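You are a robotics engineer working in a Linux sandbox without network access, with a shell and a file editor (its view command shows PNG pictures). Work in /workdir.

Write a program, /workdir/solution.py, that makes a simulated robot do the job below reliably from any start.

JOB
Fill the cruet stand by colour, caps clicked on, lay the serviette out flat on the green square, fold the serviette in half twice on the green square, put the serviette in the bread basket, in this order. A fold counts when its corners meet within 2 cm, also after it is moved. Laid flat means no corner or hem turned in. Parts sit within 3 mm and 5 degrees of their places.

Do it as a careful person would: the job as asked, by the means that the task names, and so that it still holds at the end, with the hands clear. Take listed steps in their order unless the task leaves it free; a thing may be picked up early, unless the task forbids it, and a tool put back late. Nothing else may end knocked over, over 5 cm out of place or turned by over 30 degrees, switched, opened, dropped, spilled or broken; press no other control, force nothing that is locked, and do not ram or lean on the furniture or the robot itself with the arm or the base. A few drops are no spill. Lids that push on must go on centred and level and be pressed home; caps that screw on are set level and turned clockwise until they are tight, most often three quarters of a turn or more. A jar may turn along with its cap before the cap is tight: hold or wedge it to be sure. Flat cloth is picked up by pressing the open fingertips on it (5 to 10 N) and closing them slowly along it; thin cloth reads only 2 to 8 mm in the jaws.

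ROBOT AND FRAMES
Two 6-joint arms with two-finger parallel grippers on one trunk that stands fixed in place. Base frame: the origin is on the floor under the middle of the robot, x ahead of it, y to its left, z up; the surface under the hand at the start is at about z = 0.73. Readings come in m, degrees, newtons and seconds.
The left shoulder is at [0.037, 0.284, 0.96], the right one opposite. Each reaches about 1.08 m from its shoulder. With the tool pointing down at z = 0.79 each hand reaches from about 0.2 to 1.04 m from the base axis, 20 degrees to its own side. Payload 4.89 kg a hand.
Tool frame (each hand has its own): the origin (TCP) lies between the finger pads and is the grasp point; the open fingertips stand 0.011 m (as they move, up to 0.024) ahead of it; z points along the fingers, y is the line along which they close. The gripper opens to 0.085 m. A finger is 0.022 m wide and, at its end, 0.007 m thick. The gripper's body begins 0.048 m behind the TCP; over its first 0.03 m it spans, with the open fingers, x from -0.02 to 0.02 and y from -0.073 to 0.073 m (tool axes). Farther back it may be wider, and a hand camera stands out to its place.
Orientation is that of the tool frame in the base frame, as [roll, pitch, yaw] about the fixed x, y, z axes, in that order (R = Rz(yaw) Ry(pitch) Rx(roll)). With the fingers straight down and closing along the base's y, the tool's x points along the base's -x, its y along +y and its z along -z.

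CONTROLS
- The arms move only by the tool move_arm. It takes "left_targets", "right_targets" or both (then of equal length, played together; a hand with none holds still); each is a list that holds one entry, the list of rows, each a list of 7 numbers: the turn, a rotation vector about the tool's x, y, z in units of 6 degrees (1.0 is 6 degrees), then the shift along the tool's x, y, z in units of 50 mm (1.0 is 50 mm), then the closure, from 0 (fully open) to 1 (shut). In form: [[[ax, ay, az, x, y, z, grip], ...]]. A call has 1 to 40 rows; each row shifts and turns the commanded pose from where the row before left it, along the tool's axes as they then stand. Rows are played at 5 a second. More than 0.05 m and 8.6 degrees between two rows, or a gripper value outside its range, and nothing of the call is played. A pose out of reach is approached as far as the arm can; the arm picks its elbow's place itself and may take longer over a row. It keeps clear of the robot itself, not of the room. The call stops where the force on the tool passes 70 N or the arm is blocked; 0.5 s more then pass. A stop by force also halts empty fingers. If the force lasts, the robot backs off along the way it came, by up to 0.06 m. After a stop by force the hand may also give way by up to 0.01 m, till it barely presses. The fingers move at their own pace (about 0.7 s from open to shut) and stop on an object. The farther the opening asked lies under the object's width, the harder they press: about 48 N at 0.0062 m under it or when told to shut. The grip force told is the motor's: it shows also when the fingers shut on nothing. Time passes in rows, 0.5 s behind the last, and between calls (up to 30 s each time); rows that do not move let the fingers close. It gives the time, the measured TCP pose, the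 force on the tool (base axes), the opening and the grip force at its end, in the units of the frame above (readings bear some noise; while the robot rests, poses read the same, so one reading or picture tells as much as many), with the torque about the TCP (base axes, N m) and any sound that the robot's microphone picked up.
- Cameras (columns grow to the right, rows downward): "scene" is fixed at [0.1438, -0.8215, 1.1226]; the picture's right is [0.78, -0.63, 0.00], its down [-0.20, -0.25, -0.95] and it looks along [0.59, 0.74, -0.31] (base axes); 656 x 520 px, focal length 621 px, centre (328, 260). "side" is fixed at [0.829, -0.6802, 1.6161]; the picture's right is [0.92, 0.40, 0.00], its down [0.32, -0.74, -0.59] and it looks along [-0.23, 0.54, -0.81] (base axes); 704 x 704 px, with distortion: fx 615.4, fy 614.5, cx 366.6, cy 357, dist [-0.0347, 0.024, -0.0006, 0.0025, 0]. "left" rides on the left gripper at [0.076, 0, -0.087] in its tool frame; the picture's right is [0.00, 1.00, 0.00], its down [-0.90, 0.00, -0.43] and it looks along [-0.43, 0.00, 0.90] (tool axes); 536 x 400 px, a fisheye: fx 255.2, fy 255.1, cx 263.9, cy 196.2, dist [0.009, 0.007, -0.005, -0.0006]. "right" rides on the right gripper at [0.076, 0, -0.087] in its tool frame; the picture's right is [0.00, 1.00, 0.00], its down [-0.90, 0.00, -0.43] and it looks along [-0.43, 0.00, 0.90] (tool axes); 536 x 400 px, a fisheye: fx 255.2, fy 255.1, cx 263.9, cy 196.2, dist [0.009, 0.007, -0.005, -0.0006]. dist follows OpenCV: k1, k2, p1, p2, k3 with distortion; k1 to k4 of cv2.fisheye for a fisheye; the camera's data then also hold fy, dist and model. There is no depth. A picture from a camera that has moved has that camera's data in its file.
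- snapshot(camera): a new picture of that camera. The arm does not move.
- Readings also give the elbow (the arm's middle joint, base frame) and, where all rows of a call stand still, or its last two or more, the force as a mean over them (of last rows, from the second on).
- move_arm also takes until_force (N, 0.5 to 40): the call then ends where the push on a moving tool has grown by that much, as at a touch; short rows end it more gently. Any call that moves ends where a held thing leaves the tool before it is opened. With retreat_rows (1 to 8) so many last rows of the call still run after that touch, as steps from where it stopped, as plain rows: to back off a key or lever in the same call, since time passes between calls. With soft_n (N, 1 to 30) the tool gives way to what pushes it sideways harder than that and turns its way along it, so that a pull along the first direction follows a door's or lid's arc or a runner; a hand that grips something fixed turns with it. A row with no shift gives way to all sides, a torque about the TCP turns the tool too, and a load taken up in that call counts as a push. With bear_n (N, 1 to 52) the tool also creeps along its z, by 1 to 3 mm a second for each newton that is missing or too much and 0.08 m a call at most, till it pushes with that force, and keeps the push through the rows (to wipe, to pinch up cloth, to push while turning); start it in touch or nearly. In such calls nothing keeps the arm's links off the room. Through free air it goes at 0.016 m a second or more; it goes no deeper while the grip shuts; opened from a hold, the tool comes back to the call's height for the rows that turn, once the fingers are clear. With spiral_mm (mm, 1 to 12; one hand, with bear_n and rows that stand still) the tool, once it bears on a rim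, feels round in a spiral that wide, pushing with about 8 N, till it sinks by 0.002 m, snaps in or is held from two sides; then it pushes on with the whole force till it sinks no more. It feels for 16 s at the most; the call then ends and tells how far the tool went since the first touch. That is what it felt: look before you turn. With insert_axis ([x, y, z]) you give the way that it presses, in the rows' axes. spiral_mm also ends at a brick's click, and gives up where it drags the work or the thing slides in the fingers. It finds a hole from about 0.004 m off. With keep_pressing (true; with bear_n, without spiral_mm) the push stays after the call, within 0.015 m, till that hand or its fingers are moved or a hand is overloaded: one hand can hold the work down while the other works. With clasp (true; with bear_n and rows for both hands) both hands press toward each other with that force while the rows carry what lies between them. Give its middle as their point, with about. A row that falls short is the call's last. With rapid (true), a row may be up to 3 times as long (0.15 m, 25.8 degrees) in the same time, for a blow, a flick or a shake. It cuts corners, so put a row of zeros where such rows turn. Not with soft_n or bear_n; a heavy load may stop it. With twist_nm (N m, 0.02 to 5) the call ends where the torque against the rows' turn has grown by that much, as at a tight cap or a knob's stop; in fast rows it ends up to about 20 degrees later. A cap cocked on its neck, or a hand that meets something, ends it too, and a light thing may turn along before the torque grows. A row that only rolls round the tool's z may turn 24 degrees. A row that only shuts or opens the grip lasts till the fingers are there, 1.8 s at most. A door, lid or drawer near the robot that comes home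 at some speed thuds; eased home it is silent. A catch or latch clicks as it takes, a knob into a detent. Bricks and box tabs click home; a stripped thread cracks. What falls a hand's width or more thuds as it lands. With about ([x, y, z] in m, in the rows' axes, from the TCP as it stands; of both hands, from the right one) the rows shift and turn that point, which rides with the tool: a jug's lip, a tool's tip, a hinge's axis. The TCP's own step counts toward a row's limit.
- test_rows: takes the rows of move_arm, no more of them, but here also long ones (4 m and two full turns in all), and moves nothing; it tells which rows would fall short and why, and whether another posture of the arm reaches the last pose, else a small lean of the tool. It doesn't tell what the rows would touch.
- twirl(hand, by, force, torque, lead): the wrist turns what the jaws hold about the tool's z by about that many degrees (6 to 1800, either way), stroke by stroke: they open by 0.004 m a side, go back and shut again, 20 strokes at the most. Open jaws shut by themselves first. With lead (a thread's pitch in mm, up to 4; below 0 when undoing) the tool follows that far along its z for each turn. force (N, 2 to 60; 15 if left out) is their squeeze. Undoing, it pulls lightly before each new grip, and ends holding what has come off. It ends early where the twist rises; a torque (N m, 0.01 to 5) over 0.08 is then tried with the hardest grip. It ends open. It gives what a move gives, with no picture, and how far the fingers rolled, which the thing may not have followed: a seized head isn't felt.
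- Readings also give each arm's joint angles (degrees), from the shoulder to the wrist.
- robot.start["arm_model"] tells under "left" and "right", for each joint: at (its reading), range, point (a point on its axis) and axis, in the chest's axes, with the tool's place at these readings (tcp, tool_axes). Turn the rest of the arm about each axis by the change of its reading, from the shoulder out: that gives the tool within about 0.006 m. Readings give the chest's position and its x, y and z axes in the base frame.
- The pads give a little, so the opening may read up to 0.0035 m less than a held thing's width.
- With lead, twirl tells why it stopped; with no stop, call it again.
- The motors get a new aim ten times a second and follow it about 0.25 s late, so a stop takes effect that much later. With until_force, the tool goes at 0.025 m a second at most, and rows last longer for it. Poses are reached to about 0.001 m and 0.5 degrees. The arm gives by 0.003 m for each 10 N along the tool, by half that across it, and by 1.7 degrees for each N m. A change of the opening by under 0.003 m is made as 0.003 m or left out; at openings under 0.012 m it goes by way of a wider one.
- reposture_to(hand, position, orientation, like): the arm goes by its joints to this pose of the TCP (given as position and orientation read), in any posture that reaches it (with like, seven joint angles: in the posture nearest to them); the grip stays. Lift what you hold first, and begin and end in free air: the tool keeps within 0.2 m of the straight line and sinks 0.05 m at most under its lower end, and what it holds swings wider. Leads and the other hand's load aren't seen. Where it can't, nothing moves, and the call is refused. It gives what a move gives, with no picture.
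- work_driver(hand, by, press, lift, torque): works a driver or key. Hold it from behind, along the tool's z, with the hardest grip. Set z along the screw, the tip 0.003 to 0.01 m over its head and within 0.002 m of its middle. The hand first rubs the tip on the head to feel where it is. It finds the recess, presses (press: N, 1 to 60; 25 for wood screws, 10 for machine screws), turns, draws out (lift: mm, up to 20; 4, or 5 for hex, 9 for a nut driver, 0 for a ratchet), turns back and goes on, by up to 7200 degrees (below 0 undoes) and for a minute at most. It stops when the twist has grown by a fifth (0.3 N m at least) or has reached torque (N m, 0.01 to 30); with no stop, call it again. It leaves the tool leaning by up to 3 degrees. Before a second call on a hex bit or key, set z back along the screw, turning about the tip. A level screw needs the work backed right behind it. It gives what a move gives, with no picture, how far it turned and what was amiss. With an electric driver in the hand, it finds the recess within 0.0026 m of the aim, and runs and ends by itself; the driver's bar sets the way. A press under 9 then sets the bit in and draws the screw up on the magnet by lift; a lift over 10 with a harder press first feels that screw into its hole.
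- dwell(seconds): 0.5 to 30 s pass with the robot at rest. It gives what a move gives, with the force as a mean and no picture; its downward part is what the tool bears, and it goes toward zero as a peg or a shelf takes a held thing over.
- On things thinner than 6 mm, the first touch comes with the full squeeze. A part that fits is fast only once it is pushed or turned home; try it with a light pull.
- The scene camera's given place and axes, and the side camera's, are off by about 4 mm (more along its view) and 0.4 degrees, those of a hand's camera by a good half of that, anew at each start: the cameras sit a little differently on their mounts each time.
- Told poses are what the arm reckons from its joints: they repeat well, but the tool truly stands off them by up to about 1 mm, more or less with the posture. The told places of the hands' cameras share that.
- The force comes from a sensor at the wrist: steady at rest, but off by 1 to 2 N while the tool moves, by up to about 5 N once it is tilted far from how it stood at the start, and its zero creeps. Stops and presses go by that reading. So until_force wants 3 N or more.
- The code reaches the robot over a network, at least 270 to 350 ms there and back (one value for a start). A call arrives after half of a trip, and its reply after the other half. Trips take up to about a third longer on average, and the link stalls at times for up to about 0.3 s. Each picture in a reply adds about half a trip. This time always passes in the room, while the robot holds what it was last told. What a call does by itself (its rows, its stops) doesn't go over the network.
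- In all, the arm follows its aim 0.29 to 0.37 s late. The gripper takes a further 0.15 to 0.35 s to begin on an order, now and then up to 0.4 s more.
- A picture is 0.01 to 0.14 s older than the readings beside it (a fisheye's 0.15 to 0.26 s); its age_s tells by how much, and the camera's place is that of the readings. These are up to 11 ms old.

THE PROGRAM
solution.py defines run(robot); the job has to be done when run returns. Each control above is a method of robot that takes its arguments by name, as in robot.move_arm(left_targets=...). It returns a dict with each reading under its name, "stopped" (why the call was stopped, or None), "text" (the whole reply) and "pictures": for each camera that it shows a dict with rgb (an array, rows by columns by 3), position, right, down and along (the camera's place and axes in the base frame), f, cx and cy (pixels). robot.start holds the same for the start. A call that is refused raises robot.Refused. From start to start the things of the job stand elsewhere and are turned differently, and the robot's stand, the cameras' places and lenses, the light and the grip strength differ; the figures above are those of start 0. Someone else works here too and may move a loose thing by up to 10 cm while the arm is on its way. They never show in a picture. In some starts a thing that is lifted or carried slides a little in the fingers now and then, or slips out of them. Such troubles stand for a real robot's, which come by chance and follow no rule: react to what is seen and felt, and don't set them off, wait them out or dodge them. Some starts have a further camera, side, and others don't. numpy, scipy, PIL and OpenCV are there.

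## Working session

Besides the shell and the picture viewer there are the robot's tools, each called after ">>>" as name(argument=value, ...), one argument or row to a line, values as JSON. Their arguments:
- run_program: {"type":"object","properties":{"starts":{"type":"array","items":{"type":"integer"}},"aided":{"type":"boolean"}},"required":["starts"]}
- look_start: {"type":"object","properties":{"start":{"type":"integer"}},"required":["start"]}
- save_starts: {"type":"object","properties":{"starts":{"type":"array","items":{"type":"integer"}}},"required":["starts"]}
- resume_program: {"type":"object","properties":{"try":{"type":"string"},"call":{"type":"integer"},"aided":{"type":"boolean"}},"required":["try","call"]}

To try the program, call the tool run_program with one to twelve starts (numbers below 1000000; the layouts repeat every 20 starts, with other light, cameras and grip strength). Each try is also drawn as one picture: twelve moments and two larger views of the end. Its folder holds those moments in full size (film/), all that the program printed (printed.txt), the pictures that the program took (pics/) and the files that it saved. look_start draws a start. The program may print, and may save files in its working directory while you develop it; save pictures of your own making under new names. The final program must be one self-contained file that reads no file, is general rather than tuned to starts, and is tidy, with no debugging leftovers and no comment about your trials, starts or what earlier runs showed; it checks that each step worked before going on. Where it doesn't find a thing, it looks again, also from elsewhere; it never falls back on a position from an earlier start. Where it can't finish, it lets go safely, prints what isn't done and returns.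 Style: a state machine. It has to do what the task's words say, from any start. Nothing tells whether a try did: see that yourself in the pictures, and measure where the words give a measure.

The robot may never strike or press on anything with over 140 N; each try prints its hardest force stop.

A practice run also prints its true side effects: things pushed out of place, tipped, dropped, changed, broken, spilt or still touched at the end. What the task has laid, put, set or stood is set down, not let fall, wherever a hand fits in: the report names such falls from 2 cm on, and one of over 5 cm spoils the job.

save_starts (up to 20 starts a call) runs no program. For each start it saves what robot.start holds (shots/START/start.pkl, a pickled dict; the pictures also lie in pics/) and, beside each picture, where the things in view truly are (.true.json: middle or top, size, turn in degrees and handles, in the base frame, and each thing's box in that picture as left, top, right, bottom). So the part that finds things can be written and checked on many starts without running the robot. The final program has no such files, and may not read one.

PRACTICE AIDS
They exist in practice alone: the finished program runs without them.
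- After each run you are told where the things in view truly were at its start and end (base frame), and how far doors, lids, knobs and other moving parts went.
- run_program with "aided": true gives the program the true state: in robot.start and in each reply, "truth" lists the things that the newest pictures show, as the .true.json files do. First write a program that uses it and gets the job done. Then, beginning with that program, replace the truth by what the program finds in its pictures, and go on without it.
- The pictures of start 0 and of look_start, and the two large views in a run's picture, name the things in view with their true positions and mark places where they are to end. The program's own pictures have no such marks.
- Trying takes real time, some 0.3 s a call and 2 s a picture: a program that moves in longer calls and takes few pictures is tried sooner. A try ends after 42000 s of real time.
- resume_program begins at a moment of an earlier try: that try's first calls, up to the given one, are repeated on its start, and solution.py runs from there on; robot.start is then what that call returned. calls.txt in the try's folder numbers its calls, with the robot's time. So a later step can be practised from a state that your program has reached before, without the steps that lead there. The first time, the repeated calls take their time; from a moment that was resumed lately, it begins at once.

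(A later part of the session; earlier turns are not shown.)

>>> run_program(
  starts=[232,233,234,235,236,237,238,239,240,241,242,243],
)

```text
start 232: the program ran to its end; ended at 772 s after 368 calls; force stops 0; side effects: none; picture: runs/054_start232/film.png
truly, at the start (base frame, m): cruet stand middle [0.698, -0.404, 0.742], turned -91.0 degrees; oil cruet middle [0.611, -0.53, 0.78], turned -73.0 degrees; vinegar cruet middle [0.556, -0.257, 0.78], turned -108.0 degrees; salt cruet middle [0.608, -0.38, 0.757], turned -18.0 degrees; pepper cruet middle [0.576, -0.465, 0.757], turned -86.0 degrees; oil cap middle [0.532, -0.342, 0.739], turned -106.0 degrees; vinegar cap middle [0.509, -0.39, 0.739], turned 174.0 degrees; salt cap middle [0.517, -0.501, 0.739], turned 99.0 degrees; pepper cap middle [0.474, -0.28, 0.739], turned 61.0 degrees; serviette middle [0.613, -0.109, 0.746], its own corners [[0.624, -0.045, 0.731], [0.549, -0.091, 0.731], [0.608, -0.241, 0.731], [0.721, -0.068, 0.731]], 37% lying open; green square top [0.7, 0.25, 0.73], turned -90.0 degrees; basket top [0.853, -0.42, 0.734], turned -90.0 degrees; bread basket middle [0.853, -0.42, 0.75], turned -90.0 degrees
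truly, at the end (base frame, m): cruet stand middle [0.699, -0.404, 0.742], turned -91.0 degrees; oil cruet middle [0.702, -0.312, 0.788], turned -74.0 degrees; vinegar cruet middle [0.701, -0.378, 0.788], turned 134.0 degrees; salt cruet middle [0.699, -0.44, 0.765], turned -55.0 degrees; pepper cruet middle [0.698, -0.501, 0.765], turned -86.0 degrees; oil cap middle [0.702, -0.312, 0.838], turned -107.0 degrees; vinegar cap middle [0.701, -0.378, 0.838], turned 171.0 degrees; salt cap middle [0.699, -0.44, 0.793], turned 108.0 degrees; pepper cap middle [0.698, -0.501, 0.793], turned 59.0 degrees; serviette middle [0.863, -0.414, 0.737], its own corners [[0.802, -0.493, 0.736], [0.805, -0.496, 0.739], [0.797, -0.482, 0.738], [0.801, -0.496, 0.735]], 26% lying open; green square top [0.7, 0.25, 0.73], turned -90.0 degrees; basket top [0.853, -0.42, 0.734], turned -90.0 degrees
Done: the stand is filled and the folded serviette lies in the basket.

start 233: the program ran to its end; ended at 719 s after 344 calls; force stops 0; side effects: none; picture: runs/054_start233/film.png
truly, at the start (base frame, m): cruet stand middle [0.695, -0.385, 0.742], turned -89.0 degrees; oil cruet middle [0.604, -0.479, 0.78], turned 44.0 degrees; vinegar cruet middle [0.528, -0.258, 0.78], turned 100.0 degrees; salt cruet middle [0.599, -0.286, 0.757], turned -91.0 degrees; pepper cruet middle [0.603, -0.396, 0.757], turned -20.0 degrees; oil cap middle [0.535, -0.315, 0.739], turned -97.0 degrees; vinegar cap middle [0.54, -0.371, 0.739], turned -33.0 degrees; salt cap middle [0.535, -0.507, 0.739], turned -108.0 degrees; pepper cap middle [0.539, -0.146, 0.739], turned 163.0 degrees; serviette middle [0.657, -0.065, 0.747], its own corners [[0.675, 0.005, 0.731], [0.586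, -0.029, 0.731], [0.654, -0.189, 0.731], [0.753, -0.064, 0.731]], 31% lying open; green square top [0.7, 0.3, 0.73], turned -90.0 degrees; basket top [0.852, -0.261, 0.734], turned -91.0 degrees
truly, at the end (base frame, m): cruet stand middle [0.697, -0.385, 0.742], turned -89.0 degrees; oil cruet middle [0.696, -0.292, 0.788], turned 46.0 degrees; vinegar cruet middle [0.697, -0.358, 0.788], turned 101.0 degrees; salt cruet middle [0.698, -0.421, 0.765], turned -95.0 degrees; pepper cruet middle [0.699, -0.48, 0.765], turned -18.0 degrees; oil cap middle [0.696, -0.292, 0.838], turned 96.0 degrees; vinegar cap middle [0.697, -0.358, 0.838], turned -62.0 degrees; salt cap middle [0.698, -0.421, 0.793], turned 169.0 degrees; pepper cap middle [0.699, -0.48, 0.793], turned -165.0 degrees; serviette middle [0.857, -0.263, 0.737], its own corners [[0.8, -0.345, 0.736], [0.799, -0.343, 0.738], [0.797, -0.342, 0.739], [0.799, -0.34, 0.735]], 26% lying open; green square top [0.7, 0.3, 0.73], turned -90.0 degrees; basket top [0.852, -0.261, 0.734], turned -91.0 degrees
Done: the stand is filled and the folded serviette lies in the basket.

start 234: the program ran to its end; ended at 759 s after 351 calls; force stops 0; side effects: none; picture: runs/054_start234/film.png
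truly, at the start (base frame, m): cruet stand middle [0.653, -0.423, 0.742], turned -90.0 degrees; oil cruet middle [0.521, -0.503, 0.78], turned -91.0 degrees; vinegar cruet middle [0.487, -0.199, 0.78], turned -60.0 degrees; salt cruet middle [0.528, -0.315, 0.757], turned -115.0 degrees; pepper cruet middle [0.577, -0.467, 0.757], turned -79.0 degrees; oil cap middle [0.516, -0.38, 0.739], turned 155.0 degrees; vinegar cap middle [0.58, -0.385, 0.739], turned -94.0 degrees; salt cap middle [0.459, -0.564, 0.739], turned 161.0 degrees; pepper cap middle [0.464, -0.33, 0.739], turned -164.0 degrees; serviette middle [0.581, -0.085, 0.747], its own corners [[0.581, -0.032, 0.731], [0.512, -0.067, 0.732], [0.584, -0.213, 0.731], [0.647, -0.037, 0.732]], 30% lying open; green square top [0.65, 0.25, 0.73], turned -90.0 degrees; basket top [0.803, -0.42, 0.734], turned -90.0 degrees; bread basket middle [0.803, -0.42, 0.75], turned -90.0 degrees
truly, at the end (base frame, m): cruet stand middle [0.654, -0.423, 0.742], turned -90.0 degrees; oil cruet middle [0.655, -0.33, 0.788], turned -81.0 degrees; vinegar cruet middle [0.655, -0.396, 0.788], turned -37.0 degrees; salt cruet middle [0.655, -0.459, 0.765], turned -98.0 degrees; pepper cruet middle [0.655, -0.519, 0.765], turned -158.0 degrees; oil cap middle [0.655, -0.33, 0.838], turned 156.0 degrees; vinegar cap middle [0.655, -0.396, 0.838], turned 167.0 degrees; salt cap middle [0.655, -0.459, 0.793], turned 170.0 degrees; pepper cap middle [0.655, -0.519, 0.793], turned 137.0 degrees; serviette middle [0.79, -0.406, 0.74], its own corners [[0.754, -0.498, 0.739], [0.75, -0.494, 0.741], [0.752, -0.498, 0.738], [0.756, -0.495, 0.738]], 25% lying open; green square top [0.65, 0.25, 0.73], turned -90.0 degrees; basket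 top [0.803, -0.42, 0.734], turned -90.0 degrees
Done: the stand is filled and the folded serviette lies in the basket.

start 235: the program ran to its end; ended at 660 s after 326 calls; force stops 0; side effects: none; picture: runs/054_start235/film.png
truly, at the start (base frame, m): cruet stand middle [0.586, -0.369, 0.742], turned -87.0 degrees; oil cruet middle [0.487, -0.492, 0.78], turned 126.0 degrees; vinegar cruet middle [0.45, -0.142, 0.78], turned -70.0 degrees; salt cruet middle [0.456, -0.23, 0.757], turned 137.0 degrees; pepper cruet middle [0.509, -0.335, 0.757], turned 178.0 degrees; oil cap middle [0.408, -0.33, 0.739], turned -71.0 degrees; vinegar cap middle [0.426, -0.386, 0.739], turned 92.0 degrees; salt cap middle [0.496, -0.399, 0.739], turned 72.0 degrees; pepper cap middle [0.381, -0.181, 0.739], turned 85.0 degrees; serviette middle [0.549, -0.018, 0.745], its own corners [[0.542, 0.053, 0.731], [0.479, -0.005, 0.734], [0.559, -0.149, 0.731], [0.64, 0.02, 0.733]], 33% lying open; green square top [0.6, 0.3, 0.73], turned -90.0 degrees; basket top [0.748, -0.366, 0.734], turned -93.0 degrees; bread basket middle [0.748, -0.366, 0.75], turned -93.0 degrees
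truly, at the end (base frame, m): cruet stand middle [0.587, -0.369, 0.742], turned -87.0 degrees; oil cruet middle [0.582, -0.275, 0.788], turned 130.0 degrees; vinegar cruet middle [0.586, -0.341, 0.788], turned -67.0 degrees; salt cruet middle [0.589, -0.405, 0.765], turned 138.0 degrees; pepper cruet middle [0.592, -0.465, 0.765], turned 112.0 degrees; oil cap middle [0.582, -0.275, 0.838], turned -68.0 degrees; vinegar cap middle [0.586, -0.341, 0.838], turned 99.0 degrees; salt cap middle [0.589, -0.405, 0.793], turned 80.0 degrees; pepper cap middle [0.592, -0.465, 0.793], turned 118.0 degrees; serviette middle [0.752, -0.359, 0.736], its own corners [[0.696, -0.44, 0.736], [0.701, -0.443, 0.737], [0.696, -0.439, 0.739], [0.696, -0.442, 0.735]], 26% lying open; green square top [0.6, 0.3, 0.73], turned -90.0 degrees; basket top [0.748, -0.366, 0.734], turned -93.0 degrees; bread basket middle [0.748, -0.366, 0.75], turned -93.0 degrees
Done: the stand is filled and the folded serviette lies in the basket.

start 236: the program ran to its end; ended at 758 s after 398 calls; force stops 0; side effects: none; picture: runs/054_start236/film.png
truly, at the start (base frame, m): cruet stand middle [0.571, -0.478, 0.742], turned -90.0 degrees; oil cruet middle [0.493, -0.563, 0.78], turned -84.0 degrees; vinegar cruet middle [0.469, -0.367, 0.78], turned -82.0 degrees; salt cruet middle [0.483, -0.442, 0.757], turned -125.0 degrees; pepper cruet middle [0.495, -0.5, 0.757], turned -90.0 degrees; oil cap middle [0.418, -0.423, 0.739], turned 116.0 degrees; vinegar cap middle [0.424, -0.519, 0.739], turned 0.0 degrees; salt cap middle [0.41, -0.621, 0.739], turned -110.0 degrees; pepper cap middle [0.419, -0.293, 0.739], turned -129.0 degrees; serviette middle [0.564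, -0.155, 0.746], its own corners [[0.568, -0.09, 0.731], [0.493, -0.134, 0.731], [0.558, -0.286, 0.731], [0.648, -0.158, 0.731]], 31% lying open; green square top [0.6, 0.2, 0.73], turned -90.0 degrees; basket top [0.738, -0.437, 0.734], turned -96.0 degrees
truly, at the end (base frame, m): cruet stand middle [0.572, -0.478, 0.742], turned -90.0 degrees; oil cruet middle [0.572, -0.385, 0.788], turned -82.0 degrees; vinegar cruet middle [0.572, -0.451, 0.788], turned -82.0 degrees; salt cruet middle [0.573, -0.514, 0.765], turned -131.0 degrees; pepper cruet middle [0.574, -0.575, 0.765], turned -89.0 degrees; oil cap middle [0.572, -0.385, 0.838], turned 11.0 degrees; vinegar cap middle [0.572, -0.451, 0.838], turned -60.0 degrees; salt cap middle [0.573, -0.514, 0.793], turned -109.0 degrees; pepper cap middle [0.574, -0.575, 0.793], turned -123.0 degrees; serviette middle [0.744, -0.428, 0.737], its own corners [[0.687, -0.507, 0.735], [0.691, -0.505, 0.736], [0.684, -0.511, 0.737], [0.686, -0.509, 0.741]], 26% lying open; green square top [0.6, 0.2, 0.73], turned -90.0 degrees; basket top [0.738, -0.437, 0.734], turned -96.0 degrees; bread basket middle [0.738, -0.437, 0.75], turned -96.0 degrees
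Done: the stand is filled and the folded serviette lies in the basket.

start 237: the program ran to its end; ended at 693 s after 351 calls; force stops 0; side effects: none; picture: runs/054_start237/film.png
truly, at the start (base frame, m): cruet stand middle [0.591, -0.423, 0.742], turned -88.0 degrees; oil cruet middle [0.494, -0.539, 0.78], turned -158.0 degrees; vinegar cruet middle [0.49, -0.323, 0.78], turned -92.0 degrees; salt cruet middle [0.483, -0.39, 0.757], turned -142.0 degrees; pepper cruet middle [0.439, -0.473, 0.757], turned -143.0 degrees; oil cap middle [0.402, -0.355, 0.739], turned 81.0 degrees; vinegar cap middle [0.415, -0.417, 0.739], turned 94.0 degrees; salt cap middle [0.392, -0.557, 0.739], turned -101.0 degrees; pepper cap middle [0.418, -0.261, 0.739], turned 41.0 degrees; serviette middle [0.564, -0.082, 0.747], its own corners [[0.57, -0.034, 0.731], [0.493, -0.083, 0.731], [0.534, -0.233, 0.731], [0.647, -0.042, 0.73]], 34% lying open; green square top [0.6, 0.25, 0.73], turned -90.0 degrees; basket top [0.753, -0.42, 0.734], turned -90.0 degrees; bread basket middle [0.753, -0.42, 0.75], turned -90.0 degrees
truly, at the end (base frame, m): cruet stand middle [0.593, -0.423, 0.742], turned -88.0 degrees; oil cruet middle [0.59, -0.33, 0.788], turned -156.0 degrees; vinegar cruet middle [0.592, -0.395, 0.788], turned -87.0 degrees; salt cruet middle [0.595, -0.459, 0.765], turned -139.0 degrees; pepper cruet middle [0.597, -0.519, 0.765], turned -141.0 degrees; oil cap middle [0.59, -0.33, 0.838], turned 113.0 degrees; vinegar cap middle [0.592, -0.395, 0.838], turned 33.0 degrees; salt cap middle [0.595, -0.459, 0.793], turned -73.0 degrees; pepper cap middle [0.597, -0.519, 0.793], turned 43.0 degrees; serviette middle [0.76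, -0.409, 0.74], its own corners [[0.724, -0.501, 0.735], [0.73, -0.501, 0.737], [0.723, -0.499, 0.742], [0.732, -0.482, 0.734]], 25% lying open; green square top [0.6, 0.25, 0.73], turned -90.0 degrees; basket top [0.753, -0.42, 0.734], turned -90.0 degrees; bread basket middle [0.753, -0.42, 0.75], turned -90.0 degrees
Done: the stand is filled and the folded serviette lies in the basket.

start 238: the program ran to its end; ended at 820 s after 386 calls; force stops 0; side effects: none; picture: runs/054_start238/film.png
truly, at the start (base frame, m): cruet stand middle [0.586, -0.313, 0.742], turned -97.0 degrees; oil cruet middle [0.47, -0.45, 0.78], turned -58.0 degrees; vinegar cruet middle [0.419, -0.154, 0.78], turned 76.0 degrees; salt cruet middle [0.481, -0.242, 0.757], turned -83.0 degrees; pepper cruet middle [0.481, -0.309, 0.757], turned -92.0 degrees; oil cap middle [0.411, -0.315, 0.739], turned -37.0 degrees; vinegar cap middle [0.493, -0.359, 0.739], turned 61.0 degrees; salt cap middle [0.392, -0.414, 0.739], turned 79.0 degrees; pepper cap middle [0.415, -0.244, 0.739], turned 114.0 degrees; serviette middle [0.571, -0.003, 0.746], its own corners [[0.594, 0.06, 0.731], [0.504, 0.034, 0.733], [0.533, -0.123, 0.731], [0.647, 0.004, 0.731]], 31% lying open; green square top [0.6, 0.35, 0.73], turned -90.0 degrees; basket top [0.753, -0.32, 0.734], turned -90.0 degrees; bread basket middle [0.753, -0.32, 0.75], turned -90.0 degrees
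truly, at the end (base frame, m): cruet stand middle [0.587, -0.313, 0.742], turned -97.0 degrees; oil cruet middle [0.599, -0.221, 0.788], turned -54.0 degrees; vinegar cruet middle [0.591, -0.286, 0.788], turned 77.0 degrees; salt cruet middle [0.584, -0.349, 0.765], turned -61.0 degrees; pepper cruet middle [0.576, -0.408, 0.765], turned -80.0 degrees; oil cap middle [0.599, -0.221, 0.838], turned -92.0 degrees; vinegar cap middle [0.591, -0.286, 0.838], turned 64.0 degrees; salt cap middle [0.584, -0.349, 0.793], turned 52.0 degrees; pepper cap middle [0.576, -0.408, 0.793], turned -23.0 degrees; serviette middle [0.767, -0.31, 0.741], its own corners [[0.726, -0.4, 0.735], [0.734, -0.398, 0.737], [0.72, -0.399, 0.735], [0.72, -0.397, 0.736]], 25% lying open; green square top [0.6, 0.35, 0.73], turned -90.0 degrees; basket top [0.753, -0.32, 0.734], turned -90.0 degrees; bread basket middle [0.753, -0.32, 0.75], turned -90.0 degrees
Done: the stand is filled and the folded serviette lies in the basket.

start 239: the program ran to its end; ended at 764 s after 388 calls; force stops 0; side effects: none; picture: runs/054_start239/film.png
truly, at the start (base frame, m): cruet stand middle [0.59, -0.438, 0.742], turned -88.0 degrees; oil cruet middle [0.504, -0.514, 0.78], turned -101.0 degrees; vinegar cruet middle [0.42, -0.265, 0.78], turned -98.0 degrees; salt cruet middle [0.516, -0.305, 0.757], turned -80.0 degrees; pepper cruet middle [0.468, -0.364, 0.757], turned -113.0 degrees; oil cap middle [0.411, -0.344, 0.739], turned -10.0 degrees; vinegar cap middle [0.408, -0.469, 0.739], turned 120.0 degrees; salt cap middle [0.47, -0.426, 0.739], turned 176.0 degrees; pepper cap middle [0.446, -0.163, 0.739], turned 156.0 degrees; serviette middle [0.59,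 -0.09, 0.746], its own corners [[0.593, -0.019, 0.732], [0.531, -0.066, 0.736], [0.6, -0.223, 0.731], [0.662, -0.062, 0.731]], 32% lying open; green square top [0.6, 0.25, 0.73], turned -90.0 degrees; basket top [0.744, -0.415, 0.734], turned -90.0 degrees; bread basket middle [0.744, -0.415, 0.75], turned -90.0 degrees
truly, at the end (base frame, m): cruet stand middle [0.591, -0.439, 0.742], turned -88.0 degrees; oil cruet middle [0.588, -0.346, 0.788], turned -98.0 degrees; vinegar cruet middle [0.591, -0.412, 0.788], turned -97.0 degrees; salt cruet middle [0.593, -0.475, 0.765], turned -132.0 degrees; pepper cruet middle [0.595, -0.535, 0.765], turned -111.0 degrees; oil cap middle [0.588, -0.346, 0.838], turned -37.0 degrees; vinegar cap middle [0.591, -0.412, 0.838], turned 121.0 degrees; salt cap middle [0.593, -0.475, 0.793], turned 170.0 degrees; pepper cap middle [0.595, -0.535, 0.793], turned 158.0 degrees; serviette middle [0.729, -0.404, 0.741], its own corners [[0.691, -0.496, 0.737], [0.686, -0.491, 0.737], [0.694, -0.495, 0.735], [0.695, -0.494, 0.736]], 25% lying open; green square top [0.6, 0.25, 0.73], turned -90.0 degrees; basket top [0.744, -0.415, 0.734], turned -90.0 degrees; bread basket middle [0.744, -0.415, 0.75], turned -90.0 degrees
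Done: the stand is filled and the folded serviette lies in the basket.

start 240: the program ran to its end; ended at 2383 s after 1080 calls; force stops 0; side effects: none; picture: runs/054_start240/film.png
truly, at the start (base frame, m): cruet stand middle [0.687, -0.315, 0.742], turned -85.0 degrees; oil cruet middle [0.572, -0.446, 0.78], turned 171.0 degrees; vinegar cruet middle [0.581, -0.212, 0.78], turned -50.0 degrees; salt cruet middle [0.6, -0.296, 0.757], turned -78.0 degrees; pepper cruet middle [0.602, -0.362, 0.757], turned -83.0 degrees; oil cap middle [0.52, -0.246, 0.739], turned -112.0 degrees; vinegar cap middle [0.54, -0.332, 0.739], turned -131.0 degrees; salt cap middle [0.514, -0.39, 0.739], turned 83.0 degrees; pepper cap middle [0.551, -0.1, 0.739], turned 47.0 degrees; serviette middle [0.697, 0.045, 0.748], its own corners [[0.68, 0.114, 0.731], [0.627, 0.055, 0.731], [0.745, -0.075, 0.731], [0.783, 0.071, 0.731]], 28% lying open; green square top [0.7, 0.35, 0.73], turned -90.0 degrees; basket top [0.853, -0.32, 0.734], turned -90.0 degrees; bread basket middle [0.853, -0.32, 0.75], turned -90.0 degrees
truly, at the end (base frame, m): cruet stand middle [0.689, -0.315, 0.742], turned -85.0 degrees; oil cruet middle [0.682, -0.222, 0.788], turned 167.0 degrees; vinegar cruet middle [0.688, -0.288, 0.788], turned -54.0 degrees; salt cruet middle [0.694, -0.35, 0.765], turned -111.0 degrees; pepper cruet middle [0.699, -0.411, 0.765], turned -92.0 degrees; oil cap middle [0.682, -0.222, 0.838], turned 156.0 degrees; vinegar cap middle [0.688, -0.288, 0.838], turned 157.0 degrees; salt cap middle [0.694, -0.35, 0.793], turned 111.0 degrees; pepper cap middle [0.699, -0.411, 0.793], turned 36.0 degrees; serviette middle [0.596, 0.333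, 0.731], its own corners [[0.743, 0.265, 0.738], [0.743, 0.265, 0.731], [0.455, 0.261, 0.72], [0.452, 0.263, 0.731]], 51% lying open; green square top [0.7, 0.35, 0.73], turned -90.0 degrees; basket top [0.853, -0.32, 0.734], turned -90.0 degrees
Stopped, as the serviette didn't come right. Not done: the serviette is not folded twice; the serviette is not in the basket.

start 241: the program ran to its end; ended at 1853 s after 792 calls; force stops 0; side effects: none; picture: runs/054_start241/film.png
truly, at the start (base frame, m): cruet stand middle [0.681, -0.388, 0.742], turned -97.0 degrees; oil cruet middle [0.595, -0.475, 0.78], turned -90.0 degrees; vinegar cruet middle [0.588, -0.243, 0.78], turned -90.0 degrees; salt cruet middle [0.552, -0.298, 0.757], turned -91.0 degrees; pepper cruet middle [0.595, -0.4, 0.757], turned -90.0 degrees; oil cap middle [0.534, -0.352, 0.739], turned 7.0 degrees; vinegar cap middle [0.521, -0.442, 0.739], turned 92.0 degrees; salt cap middle [0.537, -0.5, 0.739], turned 41.0 degrees; pepper cap middle [0.515, -0.108, 0.739], turned -87.0 degrees; serviette middle [0.671, -0.053, 0.746], its own corners [[0.674, 0.008, 0.73], [0.61, -0.048, 0.731], [0.665, -0.182, 0.731], [0.75, -0.067, 0.731]], 31% lying open; green square top [0.7, 0.3, 0.73], turned -90.0 degrees; basket top [0.853, -0.37, 0.734], turned -90.0 degrees
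truly, at the end (base frame, m): cruet stand middle [0.682, -0.387, 0.742], turned -98.0 degrees; oil cruet middle [0.696, -0.295, 0.788], turned -82.0 degrees; vinegar cruet middle [0.686, -0.36, 0.788], turned -88.0 degrees; salt cruet middle [0.677, -0.423, 0.765], turned -86.0 degrees; pepper cruet middle [0.669, -0.482, 0.765], turned -146.0 degrees; oil cap middle [0.696, -0.295, 0.838], turned 4.0 degrees; vinegar cap middle [0.686, -0.36, 0.838], turned 55.0 degrees; salt cap middle [0.677, -0.423, 0.793], turned -67.0 degrees; pepper cap middle [0.669, -0.482, 0.793], turned -83.0 degrees; serviette middle [0.725, 0.155, 0.741], its own corners [[0.775, 0.001, 0.733], [0.68, 0.099, 0.731], [0.762, 0.296, 0.738], [0.743, 0.092, 0.731]], 35% lying open; green square top [0.7, 0.3, 0.73], turned -90.0 degrees; basket top [0.853, -0.37, 0.734], turned -90.0 degrees
Stopped, as the serviette didn't come right. Not done: the serviette is not laid flat on the green square; the serviette is not folded once; the serviette is not folded twice; the serviette is not in the basket.

start 242: the program ran to its end; ended at 695 s after 334 calls; force stops 0; side effects: none; picture: runs/054_start242/film.png
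truly, at the start (base frame, m): cruet stand middle [0.695, -0.538, 0.742], turned -92.0 degrees; oil cruet middle [0.563, -0.619, 0.78], turned 42.0 degrees; vinegar cruet middle [0.61, -0.413, 0.78], turned -91.0 degrees; salt cruet middle [0.603, -0.482, 0.757], turned -111.0 degrees; pepper cruet middle [0.555, -0.543, 0.757], turned 14.0 degrees; oil cap middle [0.612, -0.537, 0.739], turned -120.0 degrees; vinegar cap middle [0.542, -0.388, 0.739], turned -100.0 degrees; salt cap middle [0.499, -0.615, 0.739], turned -14.0 degrees; pepper cap middle [0.516, -0.312, 0.739], turned 167.0 degrees; serviette middle [0.698, -0.195, 0.746], its own corners [[0.699, -0.14, 0.733], [0.633, -0.184, 0.731], [0.689, -0.316, 0.731], [0.784, -0.161, 0.731]], 32% lying open; green square top [0.7, 0.15, 0.73], turned -90.0 degrees; basket top [0.853, -0.52, 0.734], turned -90.0 degrees; bread basket middle [0.853, -0.52, 0.75], turned -90.0 degrees
truly, at the end (base frame, m): cruet stand middle [0.696, -0.538, 0.742], turned -92.0 degrees; oil cruet middle [0.7, -0.445, 0.788], turned 42.0 degrees; vinegar cruet middle [0.698, -0.511, 0.788], turned -102.0 degrees; salt cruet middle [0.696, -0.574, 0.765], turned -120.0 degrees; pepper cruet middle [0.694, -0.634, 0.765], turned 37.0 degrees; oil cap middle [0.7, -0.445, 0.838], turned 179.0 degrees; vinegar cap middle [0.698, -0.511, 0.838], turned -152.0 degrees; salt cap middle [0.696, -0.574, 0.793], turned -83.0 degrees; pepper cap middle [0.694, -0.634, 0.793], turned -166.0 degrees; serviette middle [0.86, -0.512, 0.737], its own corners [[0.812, -0.598, 0.736], [0.814, -0.601, 0.739], [0.812, -0.599, 0.741], [0.813, -0.597, 0.735]], 26% lying open; green square top [0.7, 0.15, 0.73], turned -90.0 degrees; basket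 top [0.853, -0.52, 0.734], turned -90.0 degrees
Done: the stand is filled and the folded serviette lies in the basket.

start 243: the program ran to its end; ended at 666 s after 319 calls; force stops 0; side effects: none; picture: runs/054_start243/film.png
truly, at the start (base frame, m): cruet stand middle [0.596, -0.388, 0.742], turned -87.0 degrees; oil cruet middle [0.492, -0.487, 0.78], turned -100.0 degrees; vinegar cruet middle [0.462, -0.246, 0.78], turned -96.0 degrees; salt cruet middle [0.508, -0.314, 0.757], turned -64.0 degrees; pepper cruet middle [0.472, -0.406, 0.757], turned 138.0 degrees; oil cap middle [0.451, -0.324, 0.739], turned -31.0 degrees; vinegar cap middle [0.397, -0.378, 0.739], turned 156.0 degrees; salt cap middle [0.422, -0.468, 0.739], turned 154.0 degrees; pepper cap middle [0.456, -0.158, 0.739], turned -132.0 degrees; serviette middle [0.564, -0.033, 0.746], its own corners [[0.553, 0.028, 0.731], [0.49, -0.031, 0.731], [0.534, -0.181, 0.731], [0.688, -0.049, 0.731]], 37% lying open; green square top [0.6, 0.3, 0.73], turned -90.0 degrees; basket top [0.753, -0.37, 0.734], turned -90.0 degrees; bread basket middle [0.753, -0.37, 0.75], turned -90.0 degrees; teal t-shirt middle [0.982, 0.022, 0.752], its own corners (two of the hem, then the upper outer ends) [[1.024, 0.002, 0.731], [0.989, 0.036, 0.752], [1.066, -0.045, 0.733], [1.014, 0.096, 0.731]], the middle of its top edge [0.882, -0.056, 0.734], 24% lying open
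truly, at the end (base frame, m): cruet stand middle [0.597, -0.388, 0.742], turned -87.0 degrees; oil cruet middle [0.592, -0.295, 0.788], turned -91.0 degrees; vinegar cruet middle [0.596, -0.361, 0.788], turned -92.0 degrees; salt cruet middle [0.6, -0.424, 0.765], turned -86.0 degrees; pepper cruet middle [0.604, -0.484, 0.765], turned 142.0 degrees; oil cap middle [0.592, -0.295, 0.838], turned -163.0 degrees; vinegar cap middle [0.596, -0.361, 0.838], turned 160.0 degrees; salt cap middle [0.6, -0.424, 0.793], turned 109.0 degrees; pepper cap middle [0.604, -0.484, 0.793], turned -119.0 degrees; serviette middle [0.764, -0.365, 0.738], its own corners [[0.708, -0.441, 0.736], [0.712, -0.453, 0.737], [0.707, -0.45, 0.743], [0.714, -0.445, 0.735]], 26% lying open; green square top [0.6, 0.3, 0.73], turned -90.0 degrees; basket top [0.753, -0.37, 0.734], turned -90.0 degrees; bread basket middle [0.753, -0.37, 0.75], turned -90.0 degrees
Done: the stand is filled and the folded serviette lies in the basket.
```

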